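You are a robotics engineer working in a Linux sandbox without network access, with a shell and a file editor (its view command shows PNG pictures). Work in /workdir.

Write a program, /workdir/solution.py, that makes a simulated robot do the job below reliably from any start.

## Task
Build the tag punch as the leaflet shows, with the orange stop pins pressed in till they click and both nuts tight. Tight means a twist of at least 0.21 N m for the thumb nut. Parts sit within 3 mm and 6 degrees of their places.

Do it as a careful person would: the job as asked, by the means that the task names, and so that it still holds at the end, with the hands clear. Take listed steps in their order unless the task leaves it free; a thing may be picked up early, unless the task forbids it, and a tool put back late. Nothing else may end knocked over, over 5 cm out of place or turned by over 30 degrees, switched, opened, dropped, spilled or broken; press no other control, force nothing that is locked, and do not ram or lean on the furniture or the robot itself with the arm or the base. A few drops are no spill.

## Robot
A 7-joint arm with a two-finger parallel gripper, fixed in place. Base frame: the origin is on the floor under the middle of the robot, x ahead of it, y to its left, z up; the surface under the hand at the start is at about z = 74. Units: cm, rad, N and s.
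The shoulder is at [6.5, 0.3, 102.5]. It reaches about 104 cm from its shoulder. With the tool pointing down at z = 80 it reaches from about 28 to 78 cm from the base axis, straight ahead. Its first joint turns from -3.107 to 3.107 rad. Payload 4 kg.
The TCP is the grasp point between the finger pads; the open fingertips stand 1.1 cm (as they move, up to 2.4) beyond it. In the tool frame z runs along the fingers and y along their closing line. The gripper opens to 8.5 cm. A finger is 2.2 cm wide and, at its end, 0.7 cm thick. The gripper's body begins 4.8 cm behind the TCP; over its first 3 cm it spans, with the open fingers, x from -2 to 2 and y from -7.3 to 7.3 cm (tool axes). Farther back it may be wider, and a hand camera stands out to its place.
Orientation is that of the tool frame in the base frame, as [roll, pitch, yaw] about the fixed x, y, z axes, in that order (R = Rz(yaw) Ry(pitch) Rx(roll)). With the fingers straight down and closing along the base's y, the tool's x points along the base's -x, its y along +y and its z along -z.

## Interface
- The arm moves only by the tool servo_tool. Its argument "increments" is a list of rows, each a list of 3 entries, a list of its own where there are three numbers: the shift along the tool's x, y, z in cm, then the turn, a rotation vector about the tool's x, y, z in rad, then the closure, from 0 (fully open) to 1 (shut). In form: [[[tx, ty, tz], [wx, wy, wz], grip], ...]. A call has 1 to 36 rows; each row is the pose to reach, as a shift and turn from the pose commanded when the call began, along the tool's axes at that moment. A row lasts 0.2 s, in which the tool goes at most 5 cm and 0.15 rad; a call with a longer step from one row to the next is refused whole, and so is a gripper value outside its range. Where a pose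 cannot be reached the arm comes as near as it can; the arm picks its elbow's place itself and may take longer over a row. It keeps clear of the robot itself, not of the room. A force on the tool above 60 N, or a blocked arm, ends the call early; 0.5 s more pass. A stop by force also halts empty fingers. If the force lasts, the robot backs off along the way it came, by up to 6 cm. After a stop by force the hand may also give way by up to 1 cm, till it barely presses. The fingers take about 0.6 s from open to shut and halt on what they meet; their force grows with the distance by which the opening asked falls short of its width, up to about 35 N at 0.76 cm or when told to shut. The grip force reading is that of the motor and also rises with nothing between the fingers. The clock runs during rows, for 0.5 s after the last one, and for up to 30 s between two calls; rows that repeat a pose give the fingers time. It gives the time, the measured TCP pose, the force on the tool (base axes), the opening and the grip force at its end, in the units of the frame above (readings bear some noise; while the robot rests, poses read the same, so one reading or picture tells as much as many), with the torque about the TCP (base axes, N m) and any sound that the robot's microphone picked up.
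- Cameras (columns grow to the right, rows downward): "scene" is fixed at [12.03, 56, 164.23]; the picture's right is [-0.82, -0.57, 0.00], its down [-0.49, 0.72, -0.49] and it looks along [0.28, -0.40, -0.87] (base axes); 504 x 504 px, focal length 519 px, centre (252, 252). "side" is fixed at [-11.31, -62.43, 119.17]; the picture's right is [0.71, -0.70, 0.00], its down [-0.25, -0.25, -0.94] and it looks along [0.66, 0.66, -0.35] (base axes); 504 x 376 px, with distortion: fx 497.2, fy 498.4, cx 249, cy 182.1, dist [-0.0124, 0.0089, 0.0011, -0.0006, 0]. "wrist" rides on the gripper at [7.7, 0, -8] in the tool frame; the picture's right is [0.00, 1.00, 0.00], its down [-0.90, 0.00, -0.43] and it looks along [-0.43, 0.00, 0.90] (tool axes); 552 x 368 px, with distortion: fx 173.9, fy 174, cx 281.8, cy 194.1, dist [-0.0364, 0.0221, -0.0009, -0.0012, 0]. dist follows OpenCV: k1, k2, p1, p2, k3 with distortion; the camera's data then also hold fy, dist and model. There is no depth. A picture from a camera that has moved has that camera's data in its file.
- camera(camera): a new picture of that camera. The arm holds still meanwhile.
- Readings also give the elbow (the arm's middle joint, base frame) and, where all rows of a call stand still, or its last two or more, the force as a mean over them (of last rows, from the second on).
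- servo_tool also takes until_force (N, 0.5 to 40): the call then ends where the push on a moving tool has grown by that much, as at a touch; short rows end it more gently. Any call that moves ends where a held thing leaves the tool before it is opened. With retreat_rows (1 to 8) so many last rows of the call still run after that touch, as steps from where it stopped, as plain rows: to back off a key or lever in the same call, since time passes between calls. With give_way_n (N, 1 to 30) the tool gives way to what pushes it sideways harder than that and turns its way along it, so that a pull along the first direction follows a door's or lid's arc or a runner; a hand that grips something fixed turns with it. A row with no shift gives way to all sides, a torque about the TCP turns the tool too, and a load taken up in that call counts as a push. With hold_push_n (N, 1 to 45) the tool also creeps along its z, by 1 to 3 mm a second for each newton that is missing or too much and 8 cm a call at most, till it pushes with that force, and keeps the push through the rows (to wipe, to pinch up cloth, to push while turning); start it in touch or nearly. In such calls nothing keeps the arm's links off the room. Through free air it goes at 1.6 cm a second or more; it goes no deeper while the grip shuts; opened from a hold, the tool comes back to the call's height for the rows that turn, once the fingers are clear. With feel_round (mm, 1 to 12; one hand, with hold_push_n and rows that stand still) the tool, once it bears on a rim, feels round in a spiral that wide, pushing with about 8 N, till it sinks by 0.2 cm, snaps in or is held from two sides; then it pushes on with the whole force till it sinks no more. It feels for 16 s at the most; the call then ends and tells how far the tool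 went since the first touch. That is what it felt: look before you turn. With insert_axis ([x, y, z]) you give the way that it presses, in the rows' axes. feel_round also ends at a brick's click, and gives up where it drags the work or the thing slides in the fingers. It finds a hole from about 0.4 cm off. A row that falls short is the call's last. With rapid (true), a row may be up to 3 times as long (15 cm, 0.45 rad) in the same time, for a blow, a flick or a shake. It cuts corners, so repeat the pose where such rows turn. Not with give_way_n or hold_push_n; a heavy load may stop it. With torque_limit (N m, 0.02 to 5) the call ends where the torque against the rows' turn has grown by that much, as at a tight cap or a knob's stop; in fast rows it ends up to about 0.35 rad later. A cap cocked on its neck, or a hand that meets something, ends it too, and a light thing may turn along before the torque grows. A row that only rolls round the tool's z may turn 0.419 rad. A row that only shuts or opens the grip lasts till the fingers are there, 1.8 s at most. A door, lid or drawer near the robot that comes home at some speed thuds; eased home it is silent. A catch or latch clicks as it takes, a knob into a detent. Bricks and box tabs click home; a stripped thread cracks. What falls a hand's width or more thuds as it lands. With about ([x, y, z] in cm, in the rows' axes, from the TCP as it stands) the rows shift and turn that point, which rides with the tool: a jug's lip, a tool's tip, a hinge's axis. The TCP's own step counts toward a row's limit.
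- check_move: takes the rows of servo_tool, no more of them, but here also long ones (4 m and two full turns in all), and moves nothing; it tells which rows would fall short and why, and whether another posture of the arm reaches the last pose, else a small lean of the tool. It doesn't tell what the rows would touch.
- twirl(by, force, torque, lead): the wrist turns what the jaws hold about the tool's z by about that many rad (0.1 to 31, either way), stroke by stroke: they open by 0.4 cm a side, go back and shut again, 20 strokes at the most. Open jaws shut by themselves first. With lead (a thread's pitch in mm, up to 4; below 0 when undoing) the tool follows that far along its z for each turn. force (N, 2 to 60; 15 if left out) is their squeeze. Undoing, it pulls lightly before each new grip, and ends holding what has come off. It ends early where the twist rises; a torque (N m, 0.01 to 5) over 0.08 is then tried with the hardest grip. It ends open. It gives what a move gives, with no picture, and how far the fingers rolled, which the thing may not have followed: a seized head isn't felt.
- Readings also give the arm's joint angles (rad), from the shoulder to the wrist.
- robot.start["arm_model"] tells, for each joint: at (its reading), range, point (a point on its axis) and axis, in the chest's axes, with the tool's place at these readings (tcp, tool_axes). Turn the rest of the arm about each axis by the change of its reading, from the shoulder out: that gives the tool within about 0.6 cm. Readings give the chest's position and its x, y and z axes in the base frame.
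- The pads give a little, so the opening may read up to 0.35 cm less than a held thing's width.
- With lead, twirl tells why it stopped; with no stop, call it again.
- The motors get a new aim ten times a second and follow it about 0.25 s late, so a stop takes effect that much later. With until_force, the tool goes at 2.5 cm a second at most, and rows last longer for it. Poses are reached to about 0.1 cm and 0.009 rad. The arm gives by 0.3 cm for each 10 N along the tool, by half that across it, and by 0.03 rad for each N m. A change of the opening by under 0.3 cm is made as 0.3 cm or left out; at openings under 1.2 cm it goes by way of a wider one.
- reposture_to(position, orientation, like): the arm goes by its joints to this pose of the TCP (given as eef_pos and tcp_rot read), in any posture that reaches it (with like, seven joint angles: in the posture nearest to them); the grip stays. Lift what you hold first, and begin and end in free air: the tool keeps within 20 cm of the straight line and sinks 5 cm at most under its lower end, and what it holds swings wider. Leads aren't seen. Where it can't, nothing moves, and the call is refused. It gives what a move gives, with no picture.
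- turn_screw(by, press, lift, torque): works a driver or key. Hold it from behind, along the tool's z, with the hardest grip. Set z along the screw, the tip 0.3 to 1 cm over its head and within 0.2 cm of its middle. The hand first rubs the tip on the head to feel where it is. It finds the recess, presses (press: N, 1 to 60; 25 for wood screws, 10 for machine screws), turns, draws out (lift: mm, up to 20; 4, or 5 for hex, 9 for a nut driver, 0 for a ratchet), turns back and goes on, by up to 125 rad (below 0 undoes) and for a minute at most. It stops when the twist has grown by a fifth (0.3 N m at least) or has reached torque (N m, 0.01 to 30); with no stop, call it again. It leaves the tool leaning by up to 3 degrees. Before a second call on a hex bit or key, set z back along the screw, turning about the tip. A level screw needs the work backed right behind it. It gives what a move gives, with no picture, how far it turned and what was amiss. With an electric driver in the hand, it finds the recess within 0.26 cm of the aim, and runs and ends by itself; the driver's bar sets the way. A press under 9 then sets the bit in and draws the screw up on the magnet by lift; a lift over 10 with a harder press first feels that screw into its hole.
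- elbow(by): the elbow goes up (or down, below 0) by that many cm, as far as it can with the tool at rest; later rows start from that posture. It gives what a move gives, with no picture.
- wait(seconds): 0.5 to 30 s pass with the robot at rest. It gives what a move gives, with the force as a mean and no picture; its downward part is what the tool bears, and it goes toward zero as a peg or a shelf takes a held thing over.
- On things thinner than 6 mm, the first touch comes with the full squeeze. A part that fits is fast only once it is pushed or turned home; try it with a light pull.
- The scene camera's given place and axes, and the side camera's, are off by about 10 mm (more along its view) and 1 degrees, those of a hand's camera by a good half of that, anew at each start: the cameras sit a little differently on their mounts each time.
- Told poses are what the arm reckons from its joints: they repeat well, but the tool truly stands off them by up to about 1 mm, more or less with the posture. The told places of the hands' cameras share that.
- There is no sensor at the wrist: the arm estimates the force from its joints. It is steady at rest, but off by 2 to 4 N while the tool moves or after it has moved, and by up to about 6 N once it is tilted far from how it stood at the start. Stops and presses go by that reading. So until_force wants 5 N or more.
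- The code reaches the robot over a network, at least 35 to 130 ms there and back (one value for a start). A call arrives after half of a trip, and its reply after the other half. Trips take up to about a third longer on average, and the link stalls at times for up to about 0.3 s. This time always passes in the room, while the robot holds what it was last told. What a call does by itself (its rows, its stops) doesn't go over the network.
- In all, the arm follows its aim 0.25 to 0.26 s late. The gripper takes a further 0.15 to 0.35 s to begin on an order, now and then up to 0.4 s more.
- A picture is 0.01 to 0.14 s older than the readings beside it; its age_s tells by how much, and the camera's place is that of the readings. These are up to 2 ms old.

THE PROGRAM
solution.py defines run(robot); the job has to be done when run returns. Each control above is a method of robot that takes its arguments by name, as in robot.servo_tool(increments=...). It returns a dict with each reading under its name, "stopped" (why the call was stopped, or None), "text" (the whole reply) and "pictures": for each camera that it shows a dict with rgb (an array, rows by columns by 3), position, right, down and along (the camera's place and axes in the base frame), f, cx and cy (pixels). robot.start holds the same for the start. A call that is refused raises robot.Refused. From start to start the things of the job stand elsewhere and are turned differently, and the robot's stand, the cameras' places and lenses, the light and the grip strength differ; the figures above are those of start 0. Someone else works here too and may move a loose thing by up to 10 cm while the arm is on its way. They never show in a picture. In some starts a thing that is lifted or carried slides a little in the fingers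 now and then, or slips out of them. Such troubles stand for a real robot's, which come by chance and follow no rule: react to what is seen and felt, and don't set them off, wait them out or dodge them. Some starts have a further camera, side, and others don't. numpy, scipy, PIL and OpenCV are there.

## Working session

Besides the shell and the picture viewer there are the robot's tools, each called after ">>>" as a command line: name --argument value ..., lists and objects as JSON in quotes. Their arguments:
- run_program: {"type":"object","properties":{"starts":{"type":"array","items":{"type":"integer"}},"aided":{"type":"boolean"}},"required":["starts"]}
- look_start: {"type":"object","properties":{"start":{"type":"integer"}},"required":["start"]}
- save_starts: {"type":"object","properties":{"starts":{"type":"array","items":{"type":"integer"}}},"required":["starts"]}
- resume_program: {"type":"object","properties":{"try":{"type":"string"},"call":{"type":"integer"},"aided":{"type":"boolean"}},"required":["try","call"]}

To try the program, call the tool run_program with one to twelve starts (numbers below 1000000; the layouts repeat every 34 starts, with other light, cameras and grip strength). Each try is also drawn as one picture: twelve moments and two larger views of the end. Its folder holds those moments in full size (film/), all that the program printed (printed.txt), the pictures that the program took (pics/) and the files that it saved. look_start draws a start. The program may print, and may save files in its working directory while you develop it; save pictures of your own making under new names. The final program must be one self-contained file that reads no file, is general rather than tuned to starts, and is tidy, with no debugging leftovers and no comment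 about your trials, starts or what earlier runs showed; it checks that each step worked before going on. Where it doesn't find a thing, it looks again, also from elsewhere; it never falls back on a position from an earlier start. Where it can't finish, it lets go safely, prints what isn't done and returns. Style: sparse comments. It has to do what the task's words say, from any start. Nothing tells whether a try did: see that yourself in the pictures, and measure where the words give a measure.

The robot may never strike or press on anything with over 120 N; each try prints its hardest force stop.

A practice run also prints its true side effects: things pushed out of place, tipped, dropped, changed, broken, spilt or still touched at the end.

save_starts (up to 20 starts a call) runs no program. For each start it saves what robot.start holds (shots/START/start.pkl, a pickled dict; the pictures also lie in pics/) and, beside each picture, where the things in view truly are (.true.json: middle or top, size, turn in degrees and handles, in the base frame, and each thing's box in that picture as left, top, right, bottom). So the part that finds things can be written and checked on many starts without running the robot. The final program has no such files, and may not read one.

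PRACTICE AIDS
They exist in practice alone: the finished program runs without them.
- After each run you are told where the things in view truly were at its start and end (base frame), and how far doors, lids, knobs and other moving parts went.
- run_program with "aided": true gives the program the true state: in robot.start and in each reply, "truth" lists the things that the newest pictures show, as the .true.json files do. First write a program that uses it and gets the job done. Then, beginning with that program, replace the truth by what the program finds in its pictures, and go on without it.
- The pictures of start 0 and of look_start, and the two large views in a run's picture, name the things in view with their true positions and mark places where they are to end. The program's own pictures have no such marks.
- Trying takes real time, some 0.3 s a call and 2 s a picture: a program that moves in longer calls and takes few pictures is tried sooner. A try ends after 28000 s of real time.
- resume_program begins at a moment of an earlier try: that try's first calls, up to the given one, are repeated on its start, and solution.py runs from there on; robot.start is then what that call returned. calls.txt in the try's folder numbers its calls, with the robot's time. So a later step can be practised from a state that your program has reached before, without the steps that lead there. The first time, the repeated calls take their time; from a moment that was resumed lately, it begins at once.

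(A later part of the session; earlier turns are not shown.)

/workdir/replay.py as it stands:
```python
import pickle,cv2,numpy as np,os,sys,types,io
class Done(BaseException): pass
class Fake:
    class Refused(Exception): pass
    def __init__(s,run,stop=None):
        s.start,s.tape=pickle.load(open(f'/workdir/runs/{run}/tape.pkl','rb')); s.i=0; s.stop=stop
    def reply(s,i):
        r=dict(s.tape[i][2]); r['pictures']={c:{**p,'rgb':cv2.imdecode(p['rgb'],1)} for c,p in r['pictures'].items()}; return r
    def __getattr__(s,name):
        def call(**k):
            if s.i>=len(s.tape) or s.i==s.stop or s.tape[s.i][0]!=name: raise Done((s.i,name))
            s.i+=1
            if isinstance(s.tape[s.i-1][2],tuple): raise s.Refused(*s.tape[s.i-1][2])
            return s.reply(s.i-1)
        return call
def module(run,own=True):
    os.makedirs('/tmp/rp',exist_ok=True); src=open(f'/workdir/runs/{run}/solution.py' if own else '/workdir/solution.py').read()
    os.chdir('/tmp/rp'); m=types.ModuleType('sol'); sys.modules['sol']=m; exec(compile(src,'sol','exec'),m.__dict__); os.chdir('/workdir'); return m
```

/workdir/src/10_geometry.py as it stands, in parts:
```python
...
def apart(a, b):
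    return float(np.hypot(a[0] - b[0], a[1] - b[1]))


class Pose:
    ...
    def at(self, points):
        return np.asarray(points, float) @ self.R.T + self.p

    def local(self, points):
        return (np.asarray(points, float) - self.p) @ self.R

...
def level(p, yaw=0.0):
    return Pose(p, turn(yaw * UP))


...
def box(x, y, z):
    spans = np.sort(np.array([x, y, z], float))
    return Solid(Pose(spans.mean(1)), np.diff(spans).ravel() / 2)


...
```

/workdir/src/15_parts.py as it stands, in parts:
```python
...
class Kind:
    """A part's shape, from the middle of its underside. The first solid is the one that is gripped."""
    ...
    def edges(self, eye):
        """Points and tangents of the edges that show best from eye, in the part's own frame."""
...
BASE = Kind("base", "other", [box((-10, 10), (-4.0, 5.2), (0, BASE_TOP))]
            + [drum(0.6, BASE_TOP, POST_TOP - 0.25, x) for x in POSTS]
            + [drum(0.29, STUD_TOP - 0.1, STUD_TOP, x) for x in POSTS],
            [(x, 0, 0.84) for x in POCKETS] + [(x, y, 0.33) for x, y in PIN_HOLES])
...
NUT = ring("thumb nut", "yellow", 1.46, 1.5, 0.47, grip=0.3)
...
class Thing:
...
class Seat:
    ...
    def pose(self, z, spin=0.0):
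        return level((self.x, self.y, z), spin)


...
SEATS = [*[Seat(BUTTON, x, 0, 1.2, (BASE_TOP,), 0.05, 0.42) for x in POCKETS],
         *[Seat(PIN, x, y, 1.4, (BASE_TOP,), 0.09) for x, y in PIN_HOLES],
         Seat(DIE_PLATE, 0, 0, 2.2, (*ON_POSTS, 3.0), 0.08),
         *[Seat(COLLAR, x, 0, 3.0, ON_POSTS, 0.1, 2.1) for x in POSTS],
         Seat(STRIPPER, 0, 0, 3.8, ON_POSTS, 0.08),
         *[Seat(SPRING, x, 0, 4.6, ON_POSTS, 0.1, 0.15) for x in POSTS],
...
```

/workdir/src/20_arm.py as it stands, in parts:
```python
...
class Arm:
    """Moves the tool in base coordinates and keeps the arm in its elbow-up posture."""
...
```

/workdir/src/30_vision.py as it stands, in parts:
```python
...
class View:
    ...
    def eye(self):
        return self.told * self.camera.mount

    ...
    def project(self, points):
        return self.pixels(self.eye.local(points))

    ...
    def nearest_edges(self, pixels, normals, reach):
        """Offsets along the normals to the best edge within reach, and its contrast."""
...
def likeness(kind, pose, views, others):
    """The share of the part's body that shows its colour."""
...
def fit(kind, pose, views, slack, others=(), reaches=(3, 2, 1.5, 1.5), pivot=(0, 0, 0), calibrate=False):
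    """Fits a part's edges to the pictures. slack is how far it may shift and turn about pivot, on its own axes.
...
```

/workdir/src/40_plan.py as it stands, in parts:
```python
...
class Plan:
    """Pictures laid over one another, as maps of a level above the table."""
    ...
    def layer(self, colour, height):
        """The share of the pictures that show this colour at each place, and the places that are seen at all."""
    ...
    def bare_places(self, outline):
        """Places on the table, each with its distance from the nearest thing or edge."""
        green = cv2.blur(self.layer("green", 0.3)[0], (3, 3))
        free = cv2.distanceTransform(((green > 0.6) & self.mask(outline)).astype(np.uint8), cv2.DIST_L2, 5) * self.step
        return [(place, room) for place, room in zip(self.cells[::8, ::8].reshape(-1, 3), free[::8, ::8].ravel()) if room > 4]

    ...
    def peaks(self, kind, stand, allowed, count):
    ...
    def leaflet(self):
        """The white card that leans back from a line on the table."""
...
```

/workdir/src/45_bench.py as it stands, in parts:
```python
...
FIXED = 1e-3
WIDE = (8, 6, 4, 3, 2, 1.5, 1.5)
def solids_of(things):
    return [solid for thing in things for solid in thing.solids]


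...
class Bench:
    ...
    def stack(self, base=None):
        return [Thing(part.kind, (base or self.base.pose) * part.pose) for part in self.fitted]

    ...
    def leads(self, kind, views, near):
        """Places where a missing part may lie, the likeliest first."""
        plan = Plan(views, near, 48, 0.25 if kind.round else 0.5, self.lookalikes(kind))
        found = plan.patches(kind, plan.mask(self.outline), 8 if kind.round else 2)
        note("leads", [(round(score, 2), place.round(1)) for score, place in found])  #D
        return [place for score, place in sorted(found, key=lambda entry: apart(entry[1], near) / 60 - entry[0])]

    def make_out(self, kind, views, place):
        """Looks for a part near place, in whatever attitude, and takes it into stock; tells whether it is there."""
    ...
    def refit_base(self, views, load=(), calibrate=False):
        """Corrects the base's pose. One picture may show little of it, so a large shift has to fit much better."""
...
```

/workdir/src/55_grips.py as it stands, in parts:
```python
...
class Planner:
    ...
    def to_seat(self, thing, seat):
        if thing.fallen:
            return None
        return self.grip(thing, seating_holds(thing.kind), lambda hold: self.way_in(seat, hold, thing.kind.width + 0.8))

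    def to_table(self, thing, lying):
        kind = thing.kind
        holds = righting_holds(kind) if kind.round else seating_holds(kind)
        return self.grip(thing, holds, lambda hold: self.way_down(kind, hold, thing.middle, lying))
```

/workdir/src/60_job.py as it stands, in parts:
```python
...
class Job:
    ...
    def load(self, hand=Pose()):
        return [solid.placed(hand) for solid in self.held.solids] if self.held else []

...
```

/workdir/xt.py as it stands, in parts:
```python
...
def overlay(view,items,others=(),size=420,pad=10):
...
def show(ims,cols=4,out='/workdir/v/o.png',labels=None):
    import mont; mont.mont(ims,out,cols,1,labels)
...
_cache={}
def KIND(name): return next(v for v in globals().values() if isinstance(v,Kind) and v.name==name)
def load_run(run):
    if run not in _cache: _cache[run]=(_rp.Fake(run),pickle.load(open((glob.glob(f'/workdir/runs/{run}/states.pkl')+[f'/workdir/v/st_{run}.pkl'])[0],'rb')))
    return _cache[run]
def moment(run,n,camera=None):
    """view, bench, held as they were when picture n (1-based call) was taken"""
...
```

View /workdir/v/o.png

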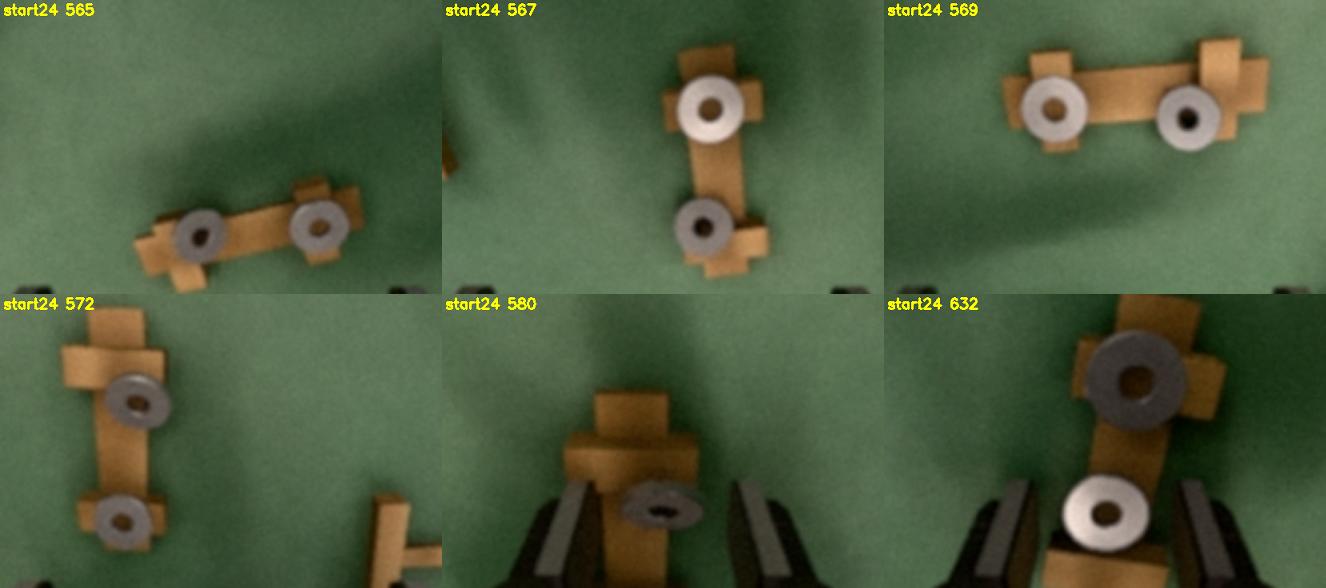

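```bash
cd /workdir; cat > t31.py <<'E'
from t23 import *
for s in (27,28,29,30,31,32,33,8,10):
    d=pickle.load(open(f'runs/024_start{s}/collect.pkl','rb'))
    print('==',s,'drops',[(n,np.round(p,0).tolist()) for n,m,p,c in d['drops']])
    for t,ns in d['close']: print('   ',t['name'],np.round(t['centre'],1),'tilt',t.get('tilt'),ns)
E
python3 t31.py
```

```text
== 27 drops [('die button', [24.0, 39.0, 88.0]), ('die button', [37.0, 30.0, 86.0]), ('spacer collar', [42.0, 36.0, 90.0]), ('hole punch', [53.0, 47.0, 84.0]), ('die plate', [11.0, 56.0, 90.0]), ('die button', [37.0, 34.0, 91.0]), ('stop pin', [59.0, 32.0, 91.0]), ('hole punch', [40.0, 39.0, 94.0]), ('washer', [32.0, 48.0, 90.0]), ('thumb nut', [32.0, 47.0, 90.0])]
    die plate [11.  55.7 75.6] tilt 0 [193, 195, 197, 199]
    die button [38.2 29.8 74.8] tilt 90 [201, 203, 205, 207]
    hole punch [53.3 47.4 76.4] tilt 0 [209, 211, 213, 215]
    die button [25.1 38.3 74.8] tilt 90 [217, 219, 221, 223]
    die button [22.1 29.1 74.9] tilt 0 [225, 227, 229, 231]
    hole punch [38.5 38.2 76.7] tilt 84 [233, 235, 237, 239]
    washer [31.7 47.5 84.1] tilt 6 [241, 243, 245, 247]
    spacer collar [42.3 36.  76.6] tilt 0 [249, 251, 253, 255]
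    stop pin [62.1 35.6 79.8] tilt -1 [257, 259, 261, 263]
    thumb nut [20.4 45.4 74.3] tilt -1 [265, 267, 269, 271]
== 28 drops [('rubber spring', [37.0, 45.0, 90.0]), ('rubber spring', [45.0, 38.0, 91.0]), ('thumb nut', [45.0, 38.0, 90.0]), ('hole punch', [43.0, 31.0, 94.0]), ('hole punch', [49.0, 36.0, 94.0]), ('stripper plate', [61.0, 15.0, 86.0])]
    stripper plate [61.4 14.8 75.6] tilt 0 [290, 292, 294, 296]
    hole punch [55.6 45.3 74.5] tilt 84 [298, 300, 302, 304]
    hole punch [42.3 31.8 77.2] tilt 71 [306, 308, 310, 312]
    rubber spring [34.6 49.  75.4] tilt 90 [314, 316, 318, 320]
    rubber spring [45.1 38.  78.2] tilt 0 [322, 324, 326, 328]
    thumb nut [23.4 30.7 75.8] tilt -1 [330, 332, 334, 336]
== 29 drops [('stripper plate', [44.0, -27.0, 82.0]), ('stop pin', [50.0, 8.0, 86.0]), ('hole punch', [52.0, -4.0, 94.0]), ('spacer collar', [46.0, 11.0, 90.0]), ('die button', [35.0, -3.0, 91.0]), ('spacer collar', [34.0, 20.0, 80.0]), ('hole punch', [49.0, -1.0, 94.0]), ('die button', [29.0, -0.0, 81.0]), ('washer', [53.0, 8.0, 90.0])]
    stripper plate [ 44.1 -27.6  75.6] tilt 0 [190, 192, 194, 196]
    die button [50.1 -9.9 74.9] tilt 180 [198, 200, 202, 204]
    hole punch [56.  -7.7 76.4] tilt 0 [206, 208, 210, 212]
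    die button [34.2 -1.8 74.8] tilt 90 [214, 216, 218, 220]
    hole punch [49.2 -1.5 76.7] tilt 84 [222, 224, 226, 228]
    spacer collar [33.8 20.2 74.4] tilt 0 [230, 232, 234, 236]
    washer [54.2 13.9 74.2] tilt 0 [238, 240, 242, 244]
    spacer collar [46.5 11.1 76.6] tilt 0 [246, 248, 250, 252]
    stop pin [49.1  5.4 76.8] tilt -1 [254, 256, 258, 260]
== 30 drops [('stop pin', [52.0, 45.0, 91.0]), ('hole punch', [50.0, 41.0, 94.0]), ('die button', [27.0, 47.0, 91.0]), ('hole punch', [39.0, 34.0, 92.0]), ('hole punch', [53.0, 48.0, 84.0]), ('spacer collar', [35.0, 43.0, 90.0]), ('die button', [40.0, 33.0, 91.0]), ('spacer collar', [35.0, 54.0, 90.0]), ('rubber spring', [43.0, 65.0, 80.0]), ('washer', [42.0, 50.0, 90.0])]
    hole punch [47.4 39.  74.5] tilt 84 [190, 192, 194, 196]
    die button [39.2 30.3 74.9] tilt 0 [198, 200, 202, 204]
    hole punch [38.8 34.3 76.4] tilt 0 [206, 208, 210, 212]
    die button [29.7 32.5 74.8] tilt 90 [214, 216, 218, 220]
    hole punch [53.1 48.1 76.4] tilt 1 [222, 224, 226, 228]
    spacer collar [32.5 42.2 74.4] tilt 0 [230, 232, 234, 236]
    spacer collar [30.3 41.3 74.8] tilt 21 [238, 240, 242, 244]
    rubber spring [41.  65.9 75.4] tilt 90 [246, 248, 250, 252]
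    stop pin [52.9 37.8 79.3] tilt -1 [254, 256, 258, 260]
== 31 drops [('punch plate', [9.0, 63.0, 90.0]), ('rubber spring', [29.0, 43.0, 91.0]), ('thumb nut', [39.0, 31.0, 90.0]), ('hole punch', [32.0, 40.0, 94.0]), ('hole punch', [41.0, 50.0, 94.0]), ('spacer collar', [17.0, 57.0, 80.0]), ('thumb nut', [29.0, 40.0, 90.0])]
    punch plate [ 5.2 64.6 75.6] tilt 0 [300, 302, 304, 306]
    hole punch [29.4 40.  77.2] tilt 99 [308, 310, 312, 314]
    hole punch [41.3 49.4 76.4] tilt 0 [316, 318, 320, 322]
    spacer collar [16.6 56.6 74.4] tilt 0 [324, 326, 328, 330]
    rubber spring [37.3 46.7 75.4] tilt 90 [332, 334, 336, 338]
    thumb nut [20.5 29.  75.3] tilt -1 [340, 342, 344, 346]
    thumb nut [16.5 56.5 74.8] tilt -1 [348, 350, 352, 354]
== 32 drops [('hole punch', [23.0, 36.0, 94.0]), ('hole punch', [25.0, 52.0, 94.0]), ('hole punch', [31.0, 34.0, 94.0])]
    hole punch [27.9 61.5 74.5] tilt 84 [392, 394, 396, 398]
    hole punch [23.1 36.2 76.4] tilt 0 [400, 402, 404, 406]
    hole punch [28.8 37.1 74.5] tilt 84 [408, 410, 412, 414]
== 33 drops [('hole punch', [42.0, 30.0, 94.0]), ('thumb nut', [23.0, 62.0, 81.0]), ('hole punch', [38.0, 50.0, 94.0]), ('thumb nut', [42.0, 41.0, 90.0]), ('washer', [32.0, 69.0, 81.0])]
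    hole punch [44.1 27.8 74.5] tilt 84 [449, 451, 453, 455]
    hole punch [26.6 38.9 74.5] tilt 84 [457, 459, 461, 463]
    thumb nut [40.6 47.4 76.3] tilt -1 [465, 467, 469, 471]
    thumb nut [23.3 62.2 75.3] tilt -1 [473, 475, 477, 479]
== 8 drops [('thumb nut', [44.0, 43.0, 90.0]), ('rubber spring', [26.0, 56.0, 80.0]), ('washer', [31.0, 67.0, 80.0]), ('hole punch', [47.0, 24.0, 94.0]), ('washer', [32.0, 56.0, 90.0]), ('thumb nut', [29.0, 42.0, 90.0]), ('hole punch', [27.0, 47.0, 84.0])]
    hole punch [27.3 47.1 76.4] tilt 0 [390, 392, 394, 396]
    hole punch [46.2 18.2 76.4] tilt 0 [398, 400, 402, 404]
    washer [30.2 61.2 74.2] tilt 180 [406, 408, 410, 412]
    rubber spring [26.5 55.4 75.2] tilt 0 [414, 416, 418, 420]
    thumb nut [44.  41.6 77.8] tilt -1 [422, 424, 426, 428]
    thumb nut [33.8 53.3 75.3] tilt -1 [430, 432, 434, 436]
== 10 drops [('punch plate', [36.0, 58.0, 90.0]), ('hole punch', [41.0, 50.0, 94.0]), ('rubber spring', [29.0, 81.0, 81.0]), ('thumb nut', [48.0, 43.0, 90.0]), ('hole punch', [60.0, 10.0, 84.0]), ('hole punch', [58.0, 47.0, 94.0]), ('washer', [37.0, 70.0, 87.0])]
    punch plate [35.5 62.1 74.6] tilt 1 [372, 374, 376, 378]
    hole punch [60.5 10.  76.4] tilt 0 [380, 382, 384, 386]
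    hole punch [41.8 49.4 79.4] tilt 15 [388, 390, 392, 394]
    hole punch [60.  46.8 76.4] tilt 0 [396, 398, 400, 402]
    rubber spring [29.7 82.1 75.2] tilt 0 [404, 406, 408, 410]
    thumb nut [45.6 47.4 79.8] tilt -1 [412, 414, 416, 418]
```

```bash
cd /workdir; cat > t32.py <<'E'
import pickle,glob,numpy as np,re,sys
for d in sorted(glob.glob('runs/02[0124]_start*')+[x for a in sys.argv[1:] for x in glob.glob(f'runs/{a}_start*')]):
    try: st,tape=pickle.load(open(d+'/tape.pkl','rb'))
    except Exception as e: continue
    held=None
    for i,(n,k,r) in enumerate(tape):
        if isinstance(r,tuple) or n!='servo_tool': continue
        inc=k['increments']
        if len(inc)==1 and r['gripper_force']>8 and r['opening']>.8 and held is None: held=(i,r['t'],np.array(r['eef_pos']),r['opening'],r['gripper_force']); path=0; last=held[2]; continue
        if held:
            p=np.array(r['eef_pos']); path+=np.linalg.norm(p-last); last=p
            if r['stopped'] and 'left the tool' in r['stopped'] or ('left' in r['text'] and 'injected' not in r['text'] and r['stopped'] and 'injected' not in r['stopped']):
                print(d[5:],'#%d'%(i+1),'w%.2f gf%.0f'%held[3:],'dt %.1f'%(r['t']-held[1]),'path %.0f'%path,'from',held[2].round(0),'at',p.round(0),'op',r['opening'],'thud' if 'thud' in r['text'] else ''); held=None
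            elif r['gripper_force']<3: held=None
E
python3 t32.py
```

```text
021_start14 #450 w2.40 gf45 dt 2.6 path 4 from [71. 25. 78.] at [71. 25. 82.] op 0.0 
021_start3 #297 w2.61 gf14 dt 3.5 path 14 from [32. 80. 77.] at [32. 79. 91.] op 2.37 
021_start3 #367 w2.61 gf13 dt 4.3 path 14 from [32. 80. 77.] at [32. 76. 91.] op 2.19 thud
021_start3 #699 w3.99 gf40 dt 155.3 path 428 from [64.  8. 77.] at [45. 44. 87.] op 2.97 
021_start7 #87 w1.60 gf33 dt 1.8 path 4 from [41. 62. 77.] at [41. 62. 81.] op 0.0 
021_start7 #634 w2.96 gf33 dt 76.6 path 157 from [45. 78. 77.] at [ 42.  21. 108.] op 0.0 thud
022_start11 #499 w2.88 gf37 dt 1.9 path 4 from [ 8. 46. 77.] at [ 8. 46. 81.] op 0.0 
022_start14 #186 w4.00 gf45 dt 6.6 path 36 from [59. 38. 78.] at [52.  7. 90.] op 2.96 thud
022_start14 #278 w4.00 gf45 dt 2.7 path 4 from [ 66. -25.  78.] at [ 66. -25.  82.] op 2.96 
022_start14 #564 w2.99 gf45 dt 4.5 path 16 from [60. 23. 77.] at [55. 18. 90.] op 0.0 thud
022_start3 #510 w2.40 gf41 dt 5.0 path 26 from [33. 71. 78.] at [35. 52. 90.] op 0.0 thud
024_start24 #41 w1.57 gf42 dt 4.0 path 14 from [36. 32. 77.] at [36. 34. 91.] op 0.0 thud
024_start24 #371 w3.99 gf43 dt 8.3 path 39 from [13. 63. 78.] at [34. 47. 90.] op 0.0 
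024_start29 #41 w1.61 gf30 dt 3.5 path 13 from [ 45. -12.  77.] at [ 45. -12.  90.] op 0.0 
024_start8 #304 w2.40 gf44 dt 1.2 path 2 from [31. 67. 78.] at [31. 67. 80.] op 0.0 
```

```bash
cd /workdir; cat > t33.py <<'E'
# offline: make_out on close views vs truth
from t23 import *
import xt,copy
from multiprocessing import Pool
def setup(s):
    run=f'024_start{s}'; d=pickle.load(open(f'runs/{run}/collect.pkl','rb'))
    v,bench,_=moment(run,d['close'][0][1][0]); return run,d,v.camera,bench
def one(s):
    run,d,cam,bench=setup(s); out=[]; xt.note=lambda *a,**k:None
    f,_=load_run(run); arm=Arm(f); xt._tape=[]
    sv=[moment(run,n,cam)[0] for n in d['second']]
    plan=Plan(sv,(35,10),85,.5,bench.leaflet.solids); bench.bare=plan.bare_places(bench.outline)
    loose=list(bench.loose)
    for t,ns in d['close']:
        kind=KIND(t['name']); c=np.array(t['centre']); views=[moment(run,n,cam)[0] for n in ns]
        known=[x for x in loose if x.kind is kind and apart(x.middle,c)<1.2]
        bench.loose=[x for x in loose if x not in known]; n0=len(bench.loose); t0=time.time()
        L=bench.leads(kind,sv,c); rank=next((i for i,p in enumerate(L) if apart(p,c)<3),None)
        ok=bench.make_out(kind,views,c); th=bench.loose[-1] if ok else None
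        line=f"{s} {t['name'][:12]:12s} {np.round(c-(0,0,74),1)} tilt{t['tilt']:4d} stock{len(known)} lead{rank} "
        if th:
            mid=th.pose.at((0,0,kind.height/2)); line+='err %s tilt %d'%(np.round(mid-c,1),np.degrees(np.arccos(th.pose.R[2,2])))
            seat=next(x for x in SEATS[len(bench.fitted):] if x.kind is kind); pl=Planner(arm,bench)
            line+=' '+('seat' if pl.to_seat(th,seat) else 'up' if pl.to_table(th,False) else 'lie' if pl.to_table(th,True) else 'NOGRIP')
        else: line+='MISSED'
        im=overlay(views[0],[(kind,th.pose if th else Pose(c-kind.centre))],(),150,14)
        out.append((line+' %.0fs'%(time.time()-t0),im))
    return out
if __name__=='__main__':
    with Pool(4) as p: R=sum(p.map(one,[int(a) for a in sys.argv[1:]] or (27,28,29,30,31,32,33,8,10)),[])
    for i,(l,_) in enumerate(R): print(i,l)
    show([im for _,im in R],10,labels=[str(i) for i in range(len(R))])
E
nproc; free -g | head -2; time python3 t33.py
```

```text
2
               total        used        free      shared  buff/cache   available
Mem:               3           0           2           0           1           3
0 27 die plate    [11.  55.7  1.6] tilt   0 stock1 lead0 err [-0.  -0.1 -0. ] tilt 0 seat 14s
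1 27 die button   [38.2 29.8  0.8] tilt  90 stock1 lead0 err [-0.1 -0.1  0. ] tilt 89 up 10s
2 27 hole punch   [53.3 47.4  2.4] tilt   0 stock1 leadNone err [-0.1 -0.  -0. ] tilt 0 seat 4s
3 27 die button   [25.1 38.3  0.8] tilt  90 stock0 lead0 err [-0.1 -0.  -0. ] tilt 89 up 12s
4 27 die button   [22.1 29.1  0.9] tilt   0 stock1 lead0 err [-0.1 -0.  -0. ] tilt 0 seat 4s
5 27 hole punch   [38.5 38.2  2.7] tilt  84 stock0 leadNone MISSED 6s
6 27 washer       [31.7 47.5 10.1] tilt   6 stock0 leadNone MISSED 6s
7 27 spacer colla [42.3 36.   2.6] tilt   0 stock0 leadNone MISSED 5s
8 27 stop pin     [62.1 35.6  5.8] tilt  -1 stock1 lead0 err [-2.4 -3.  -0.7] tilt 90 lie 16s
9 27 thumb nut    [20.4 45.4  0.3] tilt  -1 stock0 lead0 MISSED 5s
10 28 stripper pla [61.4 14.8  1.6] tilt   0 stock1 lead0 err [-0.  -0.1 -0. ] tilt 0 seat 15s
11 28 hole punch   [55.6 45.3  0.5] tilt  84 stock0 leadNone MISSED 6s
12 28 hole punch   [42.3 31.8  3.2] tilt  71 stock0 leadNone MISSED 7s
13 28 rubber sprin [34.6 49.   1.4] tilt  90 stock0 lead0 err [ 0.  -0.1  0. ] tilt 88 up 31s
14 28 rubber sprin [45.1 38.   4.2] tilt   0 stock0 lead0 MISSED 3s
15 28 thumb nut    [23.4 30.7  1.8] tilt  -1 stock1 lead0 err [-0.1 -0.2 -1.1] tilt 0 seat 4s
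16 29 stripper pla [ 44.1 -27.6   1.6] tilt   0 stock1 lead0 err [-0.1  0.1 -0. ] tilt 0 seat 17s
17 29 die button   [50.1 -9.9  0.9] tilt 180 stock1 lead0 err [-0.   0.1 -0. ] tilt 0 seat 4s
18 29 hole punch   [56.  -7.7  2.4] tilt   0 stock1 lead0 err [-0.   0.1 -0. ] tilt 0 seat 4s
19 29 die button   [34.2 -1.8  0.8] tilt  90 stock0 lead0 err [-0.1  0.1 -0. ] tilt 87 lie 10s
20 29 hole punch   [49.2 -1.5  2.7] tilt  84 stock0 leadNone MISSED 7s
21 29 spacer colla [33.8 20.2  0.4] tilt   0 stock1 lead0 err [-0.   0.1 -0. ] tilt 0 seat 3s
22 29 washer       [54.2 13.9  0.2] tilt   0 stock0 lead0 err [-0.   0.1 -0. ] tilt 0 seat 4s
23 29 spacer colla [46.5 11.1  2.6] tilt   0 stock0 leadNone MISSED 3s
24 29 stop pin     [49.1  5.4  2.8] tilt  -1 stock0 lead0 err [0.4 0.1 0.1] tilt 93 NOGRIP 9s
25 30 hole punch   [47.4 39.   0.5] tilt  84 stock0 leadNone MISSED 3s
26 30 die button   [39.2 30.3  0.9] tilt   0 stock1 leadNone err [ 0.1  0.  -0. ] tilt 0 seat 6s
27 30 hole punch   [38.8 34.3  2.4] tilt   0 stock1 lead0 err [ 0.1  0.  -0. ] tilt 0 seat 4s
28 30 die button   [29.7 32.5  0.8] tilt  90 stock0 lead0 err [ 0. -0.  0.] tilt 89 up 8s
29 30 hole punch   [53.1 48.1  2.4] tilt   1 stock1 lead0 err [ 0.1 -0.  -0. ] tilt 0 seat 4s
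30 30 spacer colla [32.5 42.2  0.4] tilt   0 stock0 lead0 err [ 0.1 -0.  -0. ] tilt 0 seat 4s
31 30 spacer colla [30.3 41.3  0.8] tilt  21 stock1 lead0 err [ 0.1  0.  -0.1] tilt 21 up 5s
32 30 rubber sprin [41.  65.9  1.4] tilt  90 stock0 lead0 err [ 0. -0.  0.] tilt 88 up 4s
33 30 stop pin     [52.9 37.8  5.3] tilt  -1 stock1 lead0 err [ 3.   4.5 -0.3] tilt 91 up 13s
34 31 punch plate  [ 5.2 64.6  1.6] tilt   0 stock1 lead0 err [-0.1 -0.1 -0. ] tilt 0 seat 16s
35 31 hole punch   [29.4 40.   3.2] tilt  99 stock0 leadNone MISSED 7s
36 31 hole punch   [41.3 49.4  2.4] tilt   0 stock1 leadNone err [-0.1 -0.1 -0. ] tilt 0 seat 4s
37 31 spacer colla [16.6 56.6  0.4] tilt   0 stock1 lead0 err [-0.  -0.1 -0. ] tilt 0 seat 5s
38 31 rubber sprin [37.3 46.7  1.4] tilt  90 stock0 lead0 err [-0. -0.  0.] tilt 86 lie 14s
39 31 thumb nut    [20.5 29.   1.3] tilt  -1 stock1 lead0 err [ 0.1 -0.1 -0.6] tilt 0 seat 3s
40 31 thumb nut    [16.5 56.5  0.8] tilt  -1 stock0 lead0 MISSED 3s
41 32 hole punch   [27.9 61.5  0.5] tilt  84 stock0 leadNone MISSED 7s
42 32 hole punch   [23.1 36.2  2.4] tilt   0 stock1 leadNone err [ 0.   0.1 -0. ] tilt 0 seat 5s
43 32 hole punch   [28.8 37.1  0.5] tilt  84 stock0 leadNone MISSED 8s
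44 33 hole punch   [44.1 27.8  0.5] tilt  84 stock0 leadNone MISSED 6s
45 33 hole punch   [26.6 38.9  0.5] tilt  84 stock0 leadNone MISSED 7s
46 33 thumb nut    [40.6 47.4  2.3] tilt  -1 stock0 lead0 MISSED 6s
47 33 thumb nut    [23.3 62.2  1.3] tilt  -1 stock1 lead0 err [ 0.   0.1 -0.5] tilt 0 seat 3s
48 8 hole punch   [27.3 47.1  2.4] tilt   0 stock1 lead0 err [-0.1 -0.  -0. ] tilt 0 seat 5s
49 8 hole punch   [46.2 18.2  2.4] tilt   0 stock1 lead0 err [-0.  0. -0.] tilt 0 seat 4s
50 8 washer       [30.2 61.2  0.2] tilt 180 stock0 lead0 err [-0.1  0.  -0. ] tilt 0 seat 4s
51 8 rubber sprin [26.5 55.4  1.2] tilt   0 stock1 lead0 err [-0.   0.  -0.1] tilt 0 seat 4s
52 8 thumb nut    [44.  41.6  3.8] tilt  -1 stock0 lead0 MISSED 4s
53 8 thumb nut    [33.8 53.3  1.3] tilt  -1 stock0 lead0 MISSED 2s
54 10 punch plate  [35.5 62.1  0.6] tilt   1 stock1 lead0 err [ 0.   0.1 -0. ] tilt 1 seat 17s
55 10 hole punch   [60.5 10.   2.4] tilt   0 stock1 lead0 err [ 0.1 -0.  -0. ] tilt 0 seat 3s
56 10 hole punch   [41.8 49.4  5.4] tilt  15 stock0 leadNone MISSED 3s
57 10 hole punch   [60.  46.8  2.4] tilt   0 stock1 lead0 err [ 0.  0. -0.] tilt 0 seat 2s
58 10 rubber sprin [29.7 82.1  1.2] tilt   0 stock1 lead0 err [ 0.1  0.1 -0.1] tilt 0 seat 1s
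59 10 thumb nut    [45.6 47.4  5.8] tilt  -1 stock0 lead0 err [ 0.1 -0.2 -0.4] tilt 0 seat 2s
real	1m53.858s
user	3m38.400s
sys	0m1.303s
```

```bash
cd /workdir; cat > t34.py <<'E'
from t33 import *
def cases():
    C=[]
    for s in (27,28,29,30,31,32,33,8,10):
        d=pickle.load(open(f'runs/024_start{s}/collect.pkl','rb')); C+=[(s,t,ns) for t,ns in d['close']]
    return C
def crop(v,c,r=40,size=170):
    u=v.project(np.array([c],float))[0]; S=size/(2*r); M=np.array([[S,0,size/2-S*u[0]],[0,S,size/2-S*u[1]]])
    return cv2.warpAffine(np.clip(255*(v.image[...,::-1]/255)**.8,0,255).astype(np.uint8),M,(size,size),flags=cv2.INTER_CUBIC)
if __name__=='__main__':
    C=cases(); ims=[]; lab=[]
    for i in map(int,sys.argv[1:]):
        s,t,ns=C[i]
        for n in ns: ims.append(crop(moment(f'024_start{s}',n)[0],t['centre'])); lab.append(str(i))
    show(ims,8,labels=lab)
E
python3 t34.py 5 6 7 11 12 14 20 23 25 35 46 52
```

```text
(no output)
```

View /workdir/v/o.png

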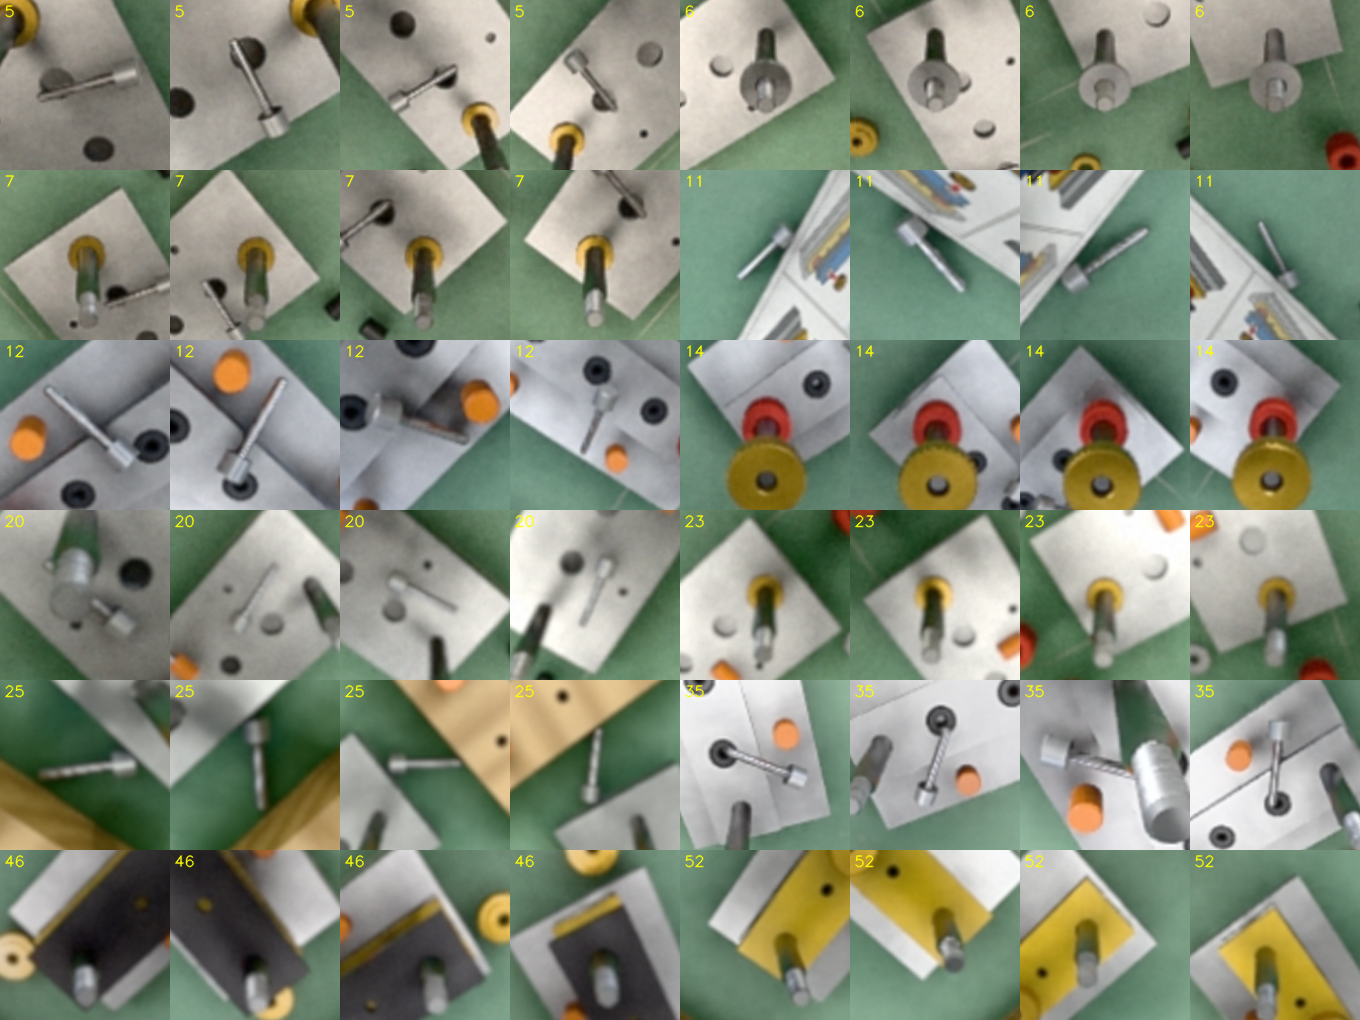

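```bash
cd /workdir; cat > t35.py <<'E'
# seat check statistics: 4-view rounds of the base and single inspect views
from t23 import *
from multiprocessing import Pool
import xt,os
def judge(bench,seat,views,n):
    kind,base=seat.kind,bench.base.pose
    bench.fitted=[Thing(s.kind,s.pose(s.z)) for s in SEATS[:n]]
    others=solids_of(t for t in [bench.base,*bench.stack()] if t.kind is not NUT)
    slack=[0.02,0.02,0.3,FIXED,FIXED if kind.round else .03,.003]
    pose,sup=fit(kind,base*seat.pose(seat.z),views,slack,others)
    return sup,likeness(kind,pose,views,others),base.local(pose.p)[2]-seat.z,sum(len(v.edges(kind,pose,others)[0]) for v in views)
def one(run):
    f,st=load_run(run); ns=sorted(st); out=[]
    for a,b in zip(ns,ns[1:]):
        na,nb=len(st[a]['fitted']),len(st[b]['fitted'])
        if nb==na+1:
            v,bench,_=moment(run,a); out.append(('one+',run,a,na,*judge(bench,SEATS[na],[v],na)))
    for i in range(len(ns)-3):
        q=ns[i:i+4]; e=st[q[0]]
        if not e['base'] or any(st[n]['held'] for n in q): continue
        P=np.array([f.reply(n-1)['eef_pos'] for n in q]); mid=Pose(*e['base']).at(BASE.centre)
        if np.abs(P[:,2]-90.5).max()<.3 and max(apart(p,mid) for p in P)<2.6:
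            v,bench,_=moment(run,q[-1]); views=[moment(run,n,v.camera)[0] for n in q]; n=len(e['fitted'])
            xt.note=lambda *a,**k:None
            try: bench.refit_base(views)
            except Setback: continue
            if 0<n<19: out.append(('four+',run,q[0],n-1,*judge(bench,SEATS[n-1],views,n-1)))
            for k in (n,n+1,n+2):
                if k<20 and (k==n or SEATS[k].kind is SEATS[n].kind): out.append(('four-',run,q[0],k,*judge(bench,SEATS[k],views,n)))
    xt._cache.clear()
    return out
if __name__=='__main__':
    runs=[os.path.basename(d) for d in sorted(glob.glob('runs/02[1-9]_start*')) if os.path.exists(d+'/states.pkl') or os.path.exists(f'v/st_{os.path.basename(d)}.pkl')]
    with Pool(2) as p: R=sum(p.map(one,runs,1),[])
    pickle.dump(R,open('v/seat.pkl','wb'))
    for kind in dict.fromkeys(s.kind for s in SEATS):
        for tag in ('one+','four+','four-'):
            A=np.array([r[4:] for r in R if r[0]==tag and SEATS[r[3]].kind is kind])
            if len(A): print('%-15s %-5s n%3d'%(kind.name,tag,len(A)),'sup',np.percentile(A[:,0],[0,10,50,90,100]).round(2),'like',np.percentile(A[:,1],[0,10,50,90,100]).round(2),'|dz|',np.percentile(abs(A[:,2]),[0,50,90,100]).round(2))
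E
time python3 t35.py
```

```text
multiprocessing.pool.RemoteTraceback: 
"""
Traceback (most recent call last):
  File "/workdir/t35.py", line 21, in one
    P=np.array([f.reply(n-1)['eef_pos'] for n in q]); mid=Pose(*e['base']).at(BASE.centre)
                ~~~~~~~~~~~~^^^^^^^^^^^
KeyError: 'eef_pos'
"""

The above exception was the direct cause of the following exception:

Traceback (most recent call last):
  File "/workdir/t35.py", line 34, in <module>
    with Pool(2) as p: R=sum(p.map(one,runs,1),[])
                             ~~~~~^^^^^^^^^^^^
KeyError: 'eef_pos'

real	0m7.720s
user	0m11.410s
sys	0m3.430s
```

```bash
cd /workdir; sed -i "s/f.reply(n-1)\['eef_pos'\]/f.reply(n-2).get('eef_pos',(0,0,0))/" t35.py; time python3 t35.py
```

```text
die button      one+  n 59 sup [0.41 0.47 0.67 0.82 0.88] like [1. 1. 1. 1. 1.] |dz| [0.   0.03 0.08 0.1 ]
die button      four+ n  3 sup [0.78 0.78 0.78 0.78 0.78] like [1. 1. 1. 1. 1.] |dz| [0.   0.01 0.01 0.01]
die button      four- n 81 sup [0.   0.41 0.56 0.63 0.68] like [0.   0.   0.   0.13 0.94] |dz| [0.17 0.6  0.73 0.79]
stop pin        one+  n 37 sup [0.57 0.73 0.78 0.92 1.  ] like [0.87 0.99 1.   1.   1.  ] |dz| [0.   0.08 0.14 0.18]
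stop pin        four+ n  1 sup [0.89 0.89 0.89 0.89 0.89] like [0.9 0.9 0.9 0.9 0.9] |dz| [0.04 0.04 0.04 0.04]
stop pin        four- n  1 sup [0.84 0.84 0.84 0.84 0.84] like [1. 1. 1. 1. 1.] |dz| [0. 0. 0. 0.]
die plate       one+  n 17 sup [0.7  0.72 0.8  0.85 0.92] like [0.66 0.71 0.82 0.95 0.97] |dz| [0.   0.02 0.05 0.07]
die plate       four+ n  2 sup [0.84 0.84 0.85 0.85 0.86] like [0.95 0.96 0.96 0.97 0.97] |dz| [0.04 0.04 0.05 0.05]
spacer collar   one+  n 29 sup [0.61 0.64 0.71 0.83 0.9 ] like [0.85 0.91 1.   1.   1.  ] |dz| [0.   0.05 0.11 0.21]
spacer collar   four+ n  9 sup [0.63 0.63 0.73 0.74 0.76] like [0.93 0.94 0.97 0.98 0.98] |dz| [0.01 0.03 0.05 0.06]
spacer collar   four- n 13 sup [0.31 0.39 0.83 0.86 0.87] like [0.   0.   0.67 0.77 0.8 ] |dz| [0.06 0.08 0.53 0.67]
stripper plate  one+  n 14 sup [0.96 0.97 0.99 1.   1.  ] like [0.97 0.98 0.99 1.   1.  ] |dz| [0.   0.01 0.03 0.04]
stripper plate  four+ n  2 sup [0.83 0.84 0.87 0.9  0.91] like [0.94 0.94 0.94 0.94 0.94] |dz| [0.03 0.04 0.04 0.04]
rubber spring   one+  n 24 sup [0.53 0.63 0.67 0.7  0.74] like [0.96 0.96 0.98 1.   1.  ] |dz| [0.   0.03 0.07 0.13]
rubber spring   four- n  4 sup [0.21 0.21 0.21 0.22 0.22] like [0. 0. 0. 0. 0.] |dz| [0.36 0.51 0.57 0.57]
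punch plate     one+  n 12 sup [0.7  0.74 0.86 0.93 0.94] like [0.98 0.99 1.   1.   1.  ] |dz| [0.01 0.01 0.02 0.03]
punch plate     four+ n  5 sup [0.74 0.75 0.77 0.83 0.84] like [0.95 0.95 0.97 0.99 0.99] |dz| [0.   0.01 0.02 0.02]
hole punch      one+  n 29 sup [0.83 0.95 1.   1.   1.  ] like [0.79 0.79 0.83 0.88 0.98] |dz| [0.   0.07 0.13 0.18]
hole punch      four+ n 19 sup [0.96 0.97 1.   1.   1.  ] like [0.92 0.93 0.94 0.96 0.96] |dz| [0.   0.03 0.06 0.1 ]
hole punch      four- n 32 sup [0.03 0.04 0.09 0.13 0.16] like [0.   0.   0.   0.   0.02] |dz| [0.02 0.19 0.61 0.64]
head plate      one+  n  8 sup [0.83 0.85 0.89 0.93 0.93] like [1. 1. 1. 1. 1.] |dz| [0.   0.02 0.04 0.05]
head plate      four- n  3 sup [0.15 0.15 0.15 0.16 0.16] like [0. 0. 0. 0. 0.] |dz| [0.08 0.26 0.5  0.56]
washer          one+  n 15 sup [0.71 0.74 0.84 0.9  0.92] like [0.47 0.48 0.57 0.83 0.96] |dz| [0.   0.09 0.13 0.16]
thumb nut       one+  n  8 sup [0.14 0.15 0.19 0.73 0.81] like [0.89 0.89 0.92 0.93 0.94] |dz| [0.01 0.04 0.18 0.35]
real	0m15.595s
user	0m28.573s
sys	0m1.677s
```

```bash
cd /workdir; cat > t36.py <<'E'
from t34 import *
C=cases(); ims=[]; lab=[]
for i,r in ((17,22),(4,22),(1,22),(13,30),(32,30),(51,30)):
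    s,t,ns=C[i]
    for n in ns: ims.append(crop(moment(f'024_start{s}',n)[0],t['centre'],r)); lab.append(str(i))
s,t,ns=C[50]
for n in ns: ims.append(crop(moment(f'024_start{s}',n)[0],(31,67,74.5),90)); lab.append('stand')
s,t,ns=C[33]
for n in ns: ims.append(crop(moment(f'024_start{s}',n)[0],(55.9,42.3,79),30)); lab.append('pin')
show(ims,8,labels=lab)
E
python3 t36.py; grep -h "hole punch t" -A1 runs/022_start*/log.txt | grep -o "hold\[.*\] base\[" | cut -c1-80 | head -30
```

```text
hold[0.80 [-0.08 -0.05 -0.  ] [-0.006  0.007 -0.   ] | 0.89 [-0.11 -0.05 -0.06] 
hold[0.84 [-0.11  0.05  0.  ] [ 0.014  0.007 -0.   ] | 0.84 [-0.13  0.05 -0.03] 
hold[0.89 [-0.05 -0.01 -0.  ] [-0.002  0.004  0.   ] | 0.93 [-0.12 -0.02 -0.13] 
hold[0.80 [-0.06  0.03  0.  ] [0.013 0.004 0.   ] | 0.82 [-0.07  0.03 -0.02] 0.0
hold[0.82 [-0.06  0.02  0.  ] [0.014 0.005 0.   ] | 0.84 [-0.03  0.02  0.06] 0.0
hold[0.96 [-0.03  0.04  0.  ] [0.015 0.002 0.   ] | 0.91 [-0.08  0.04 -0.1 ] -0.
hold[0.88 [-0.03  0.01  0.  ] [-0.008 -0.003 -0.   ] | 0.88 [-0.04  0.01 -0.01] 
hold[0.98 [-0.05  0.02  0.  ] [-0.005 -0.004  0.   ] | 0.98 [-0.04  0.02  0.02] 
hold[0.85 [-0.03  0.01  0.  ] [-0.012 -0.     0.   ] | 0.85 [-0.04  0.01 -0.02] 
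hold[0.82 [-0.03  0.06  0.  ] [ 0.024  0.015 -0.   ] | 0.80 [-0.08  0.06 -0.09] 
hold[0.89 [-0.03  0.03  0.  ] [ 0.011  0.001 -0.   ] | 0.91 [-0.04  0.03 -0.03] 
hold[0.87 [-0.06  0.06  0.  ] [0.026 0.005 0.   ] | 0.87 [-0.09  0.05 -0.07] 0.0
hold[0.60 [-0.07  0.02  0.  ] [-0.     0.003  0.   ] | 0.62 [-0.03  0.02  0.07] 
hold[0.82 [-0.1  -0.06  0.  ] [-0.015  0.006 -0.   ] | 0.84 [-0.15 -0.07 -0.07] 
hold[0.89 [-0.04 -0.04  0.  ] [-0.014  0.006  0.   ] | 0.93 [-0.06 -0.04 -0.03] 
hold[0.82 [-0.07 -0.04  0.  ] [-0.01   0.013  0.   ] | 0.82 [-0.07 -0.04 -0.  ] 
hold[0.89 [ 0.01  0.02 -0.  ] [ 0.001 -0.002 -0.   ] | 0.89 [-0.04  0.02 -0.08] 
hold[0.82 [-0.    0.06  0.  ] [0.01  0.014 0.   ] | 0.95 [-0.08  0.06 -0.14] 0.0
hold[0.89 [-0.05 -0.09  0.  ] [-0.019  0.005  0.   ] | 0.89 [-0.05 -0.09  0.02] 
```

View /workdir/v/o.png

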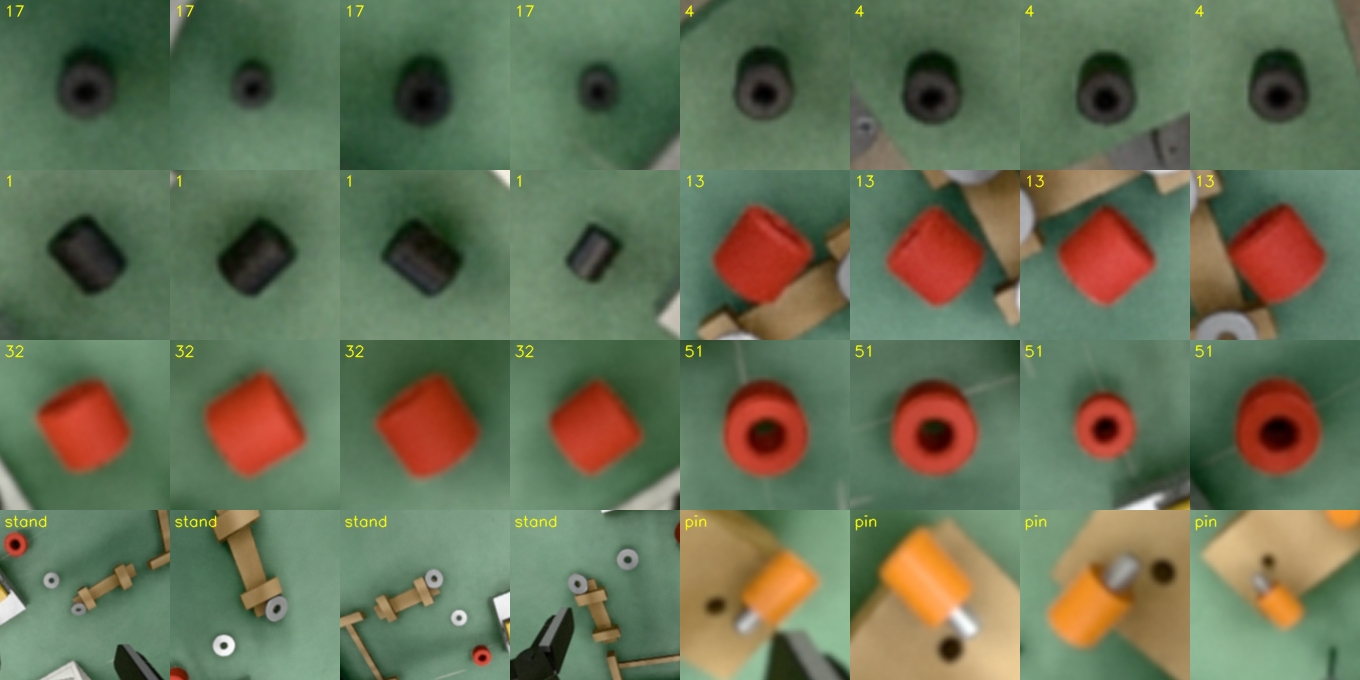

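```bash
cd /workdir; cat > t37.py <<'E'
from t34 import *
from scipy.optimize import minimize
C=cases(); s,t,ns=C[50]; run=f'024_start{s}'
v,bench,_=moment(run,ns[0]); views=[moment(run,n,v.camera)[0] for n in ns+C[51][2]]
def K(L,W,H,bl,bw,bh,d=3): return Kind('stand','timber',[box((-L,L),(-W,W),(0,H))]+[box((x-bl,x+bl),(-bw,bw),(0,bh)) for x in (-d,d)],plain=False)
plan=Plan(views,(31,67),14,.15); g=plan.layer('timber',.7)[0]
ims=[cv2.resize(cv2.cvtColor((np.clip(g,0,1)*255).astype(np.uint8),cv2.COLOR_GRAY2BGR)[::-1],None,fx=2,fy=2)]
k=K(5,1,.4,.7,1.8,1.1)
sc,pose=plan.peaks(k,0,np.ones(g.shape,bool),1)[0]; print(sc,pose.p,pose.yaw)
pose,sup=fit(k,pose,views,[.5,.5,.001,FIXED,FIXED,.05],(),WIDE); print(sup,pose.p,pose.yaw)
def cost(x):
    k=K(*x[:7]); p=level((pose.p[0]+x[7],pose.p[1]+x[8],74),pose.yaw+x[9]); tot=0;n=0
    for v in views:
        pts,nr=v.edges(k,p,())
        if len(pts):
            o,c=v.nearest_edges(v.project(pts),nr,2); tot+=(np.clip(c/20,0,1)/(1+(o/.6)**2)).sum(); n+=len(pts)
    return -tot/n
x=np.array([5,1,.4,.7,1.8,1.1,3,0,0,0.])
for it in range(4):
    for i in range(10):
        st=(.1 if i<9 else .01)/(1+it)
        x=min((x+np.eye(10)[i]*st*j for j in range(-4,5)),key=cost)
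    print(x,cost(x))
k=K(*x[:7]); p=level((pose.p[0]+x[7],pose.p[1]+x[8],74),pose.yaw+x[9])
ims+=[overlay(v,[(k,p)],(),380) for v in views[:5]]
show(ims,3)
E
python3 t37.py
```

```text
0.9236733913421631 [29.   69.35 74.  ] 2.4050000000000002
0.8672680412371134 [29.134 69.32  74.   ] 2.404508691128961
[5.  1.  0.4 0.7 1.8 1.1 3.  0.  0.  0. ] -0.7019344344973807
[4.95 0.95 0.4  0.65 1.75 1.05 3.   0.   0.   0.  ] -0.778977568323126
[ 4.983  0.95   0.367  0.683  1.75   1.083  3.     0.     0.    -0.003] -0.8025389839138236
[ 4.983  0.95   0.367  0.658  1.775  1.083  3.     0.     0.    -0.001] -0.8071087024528428
```

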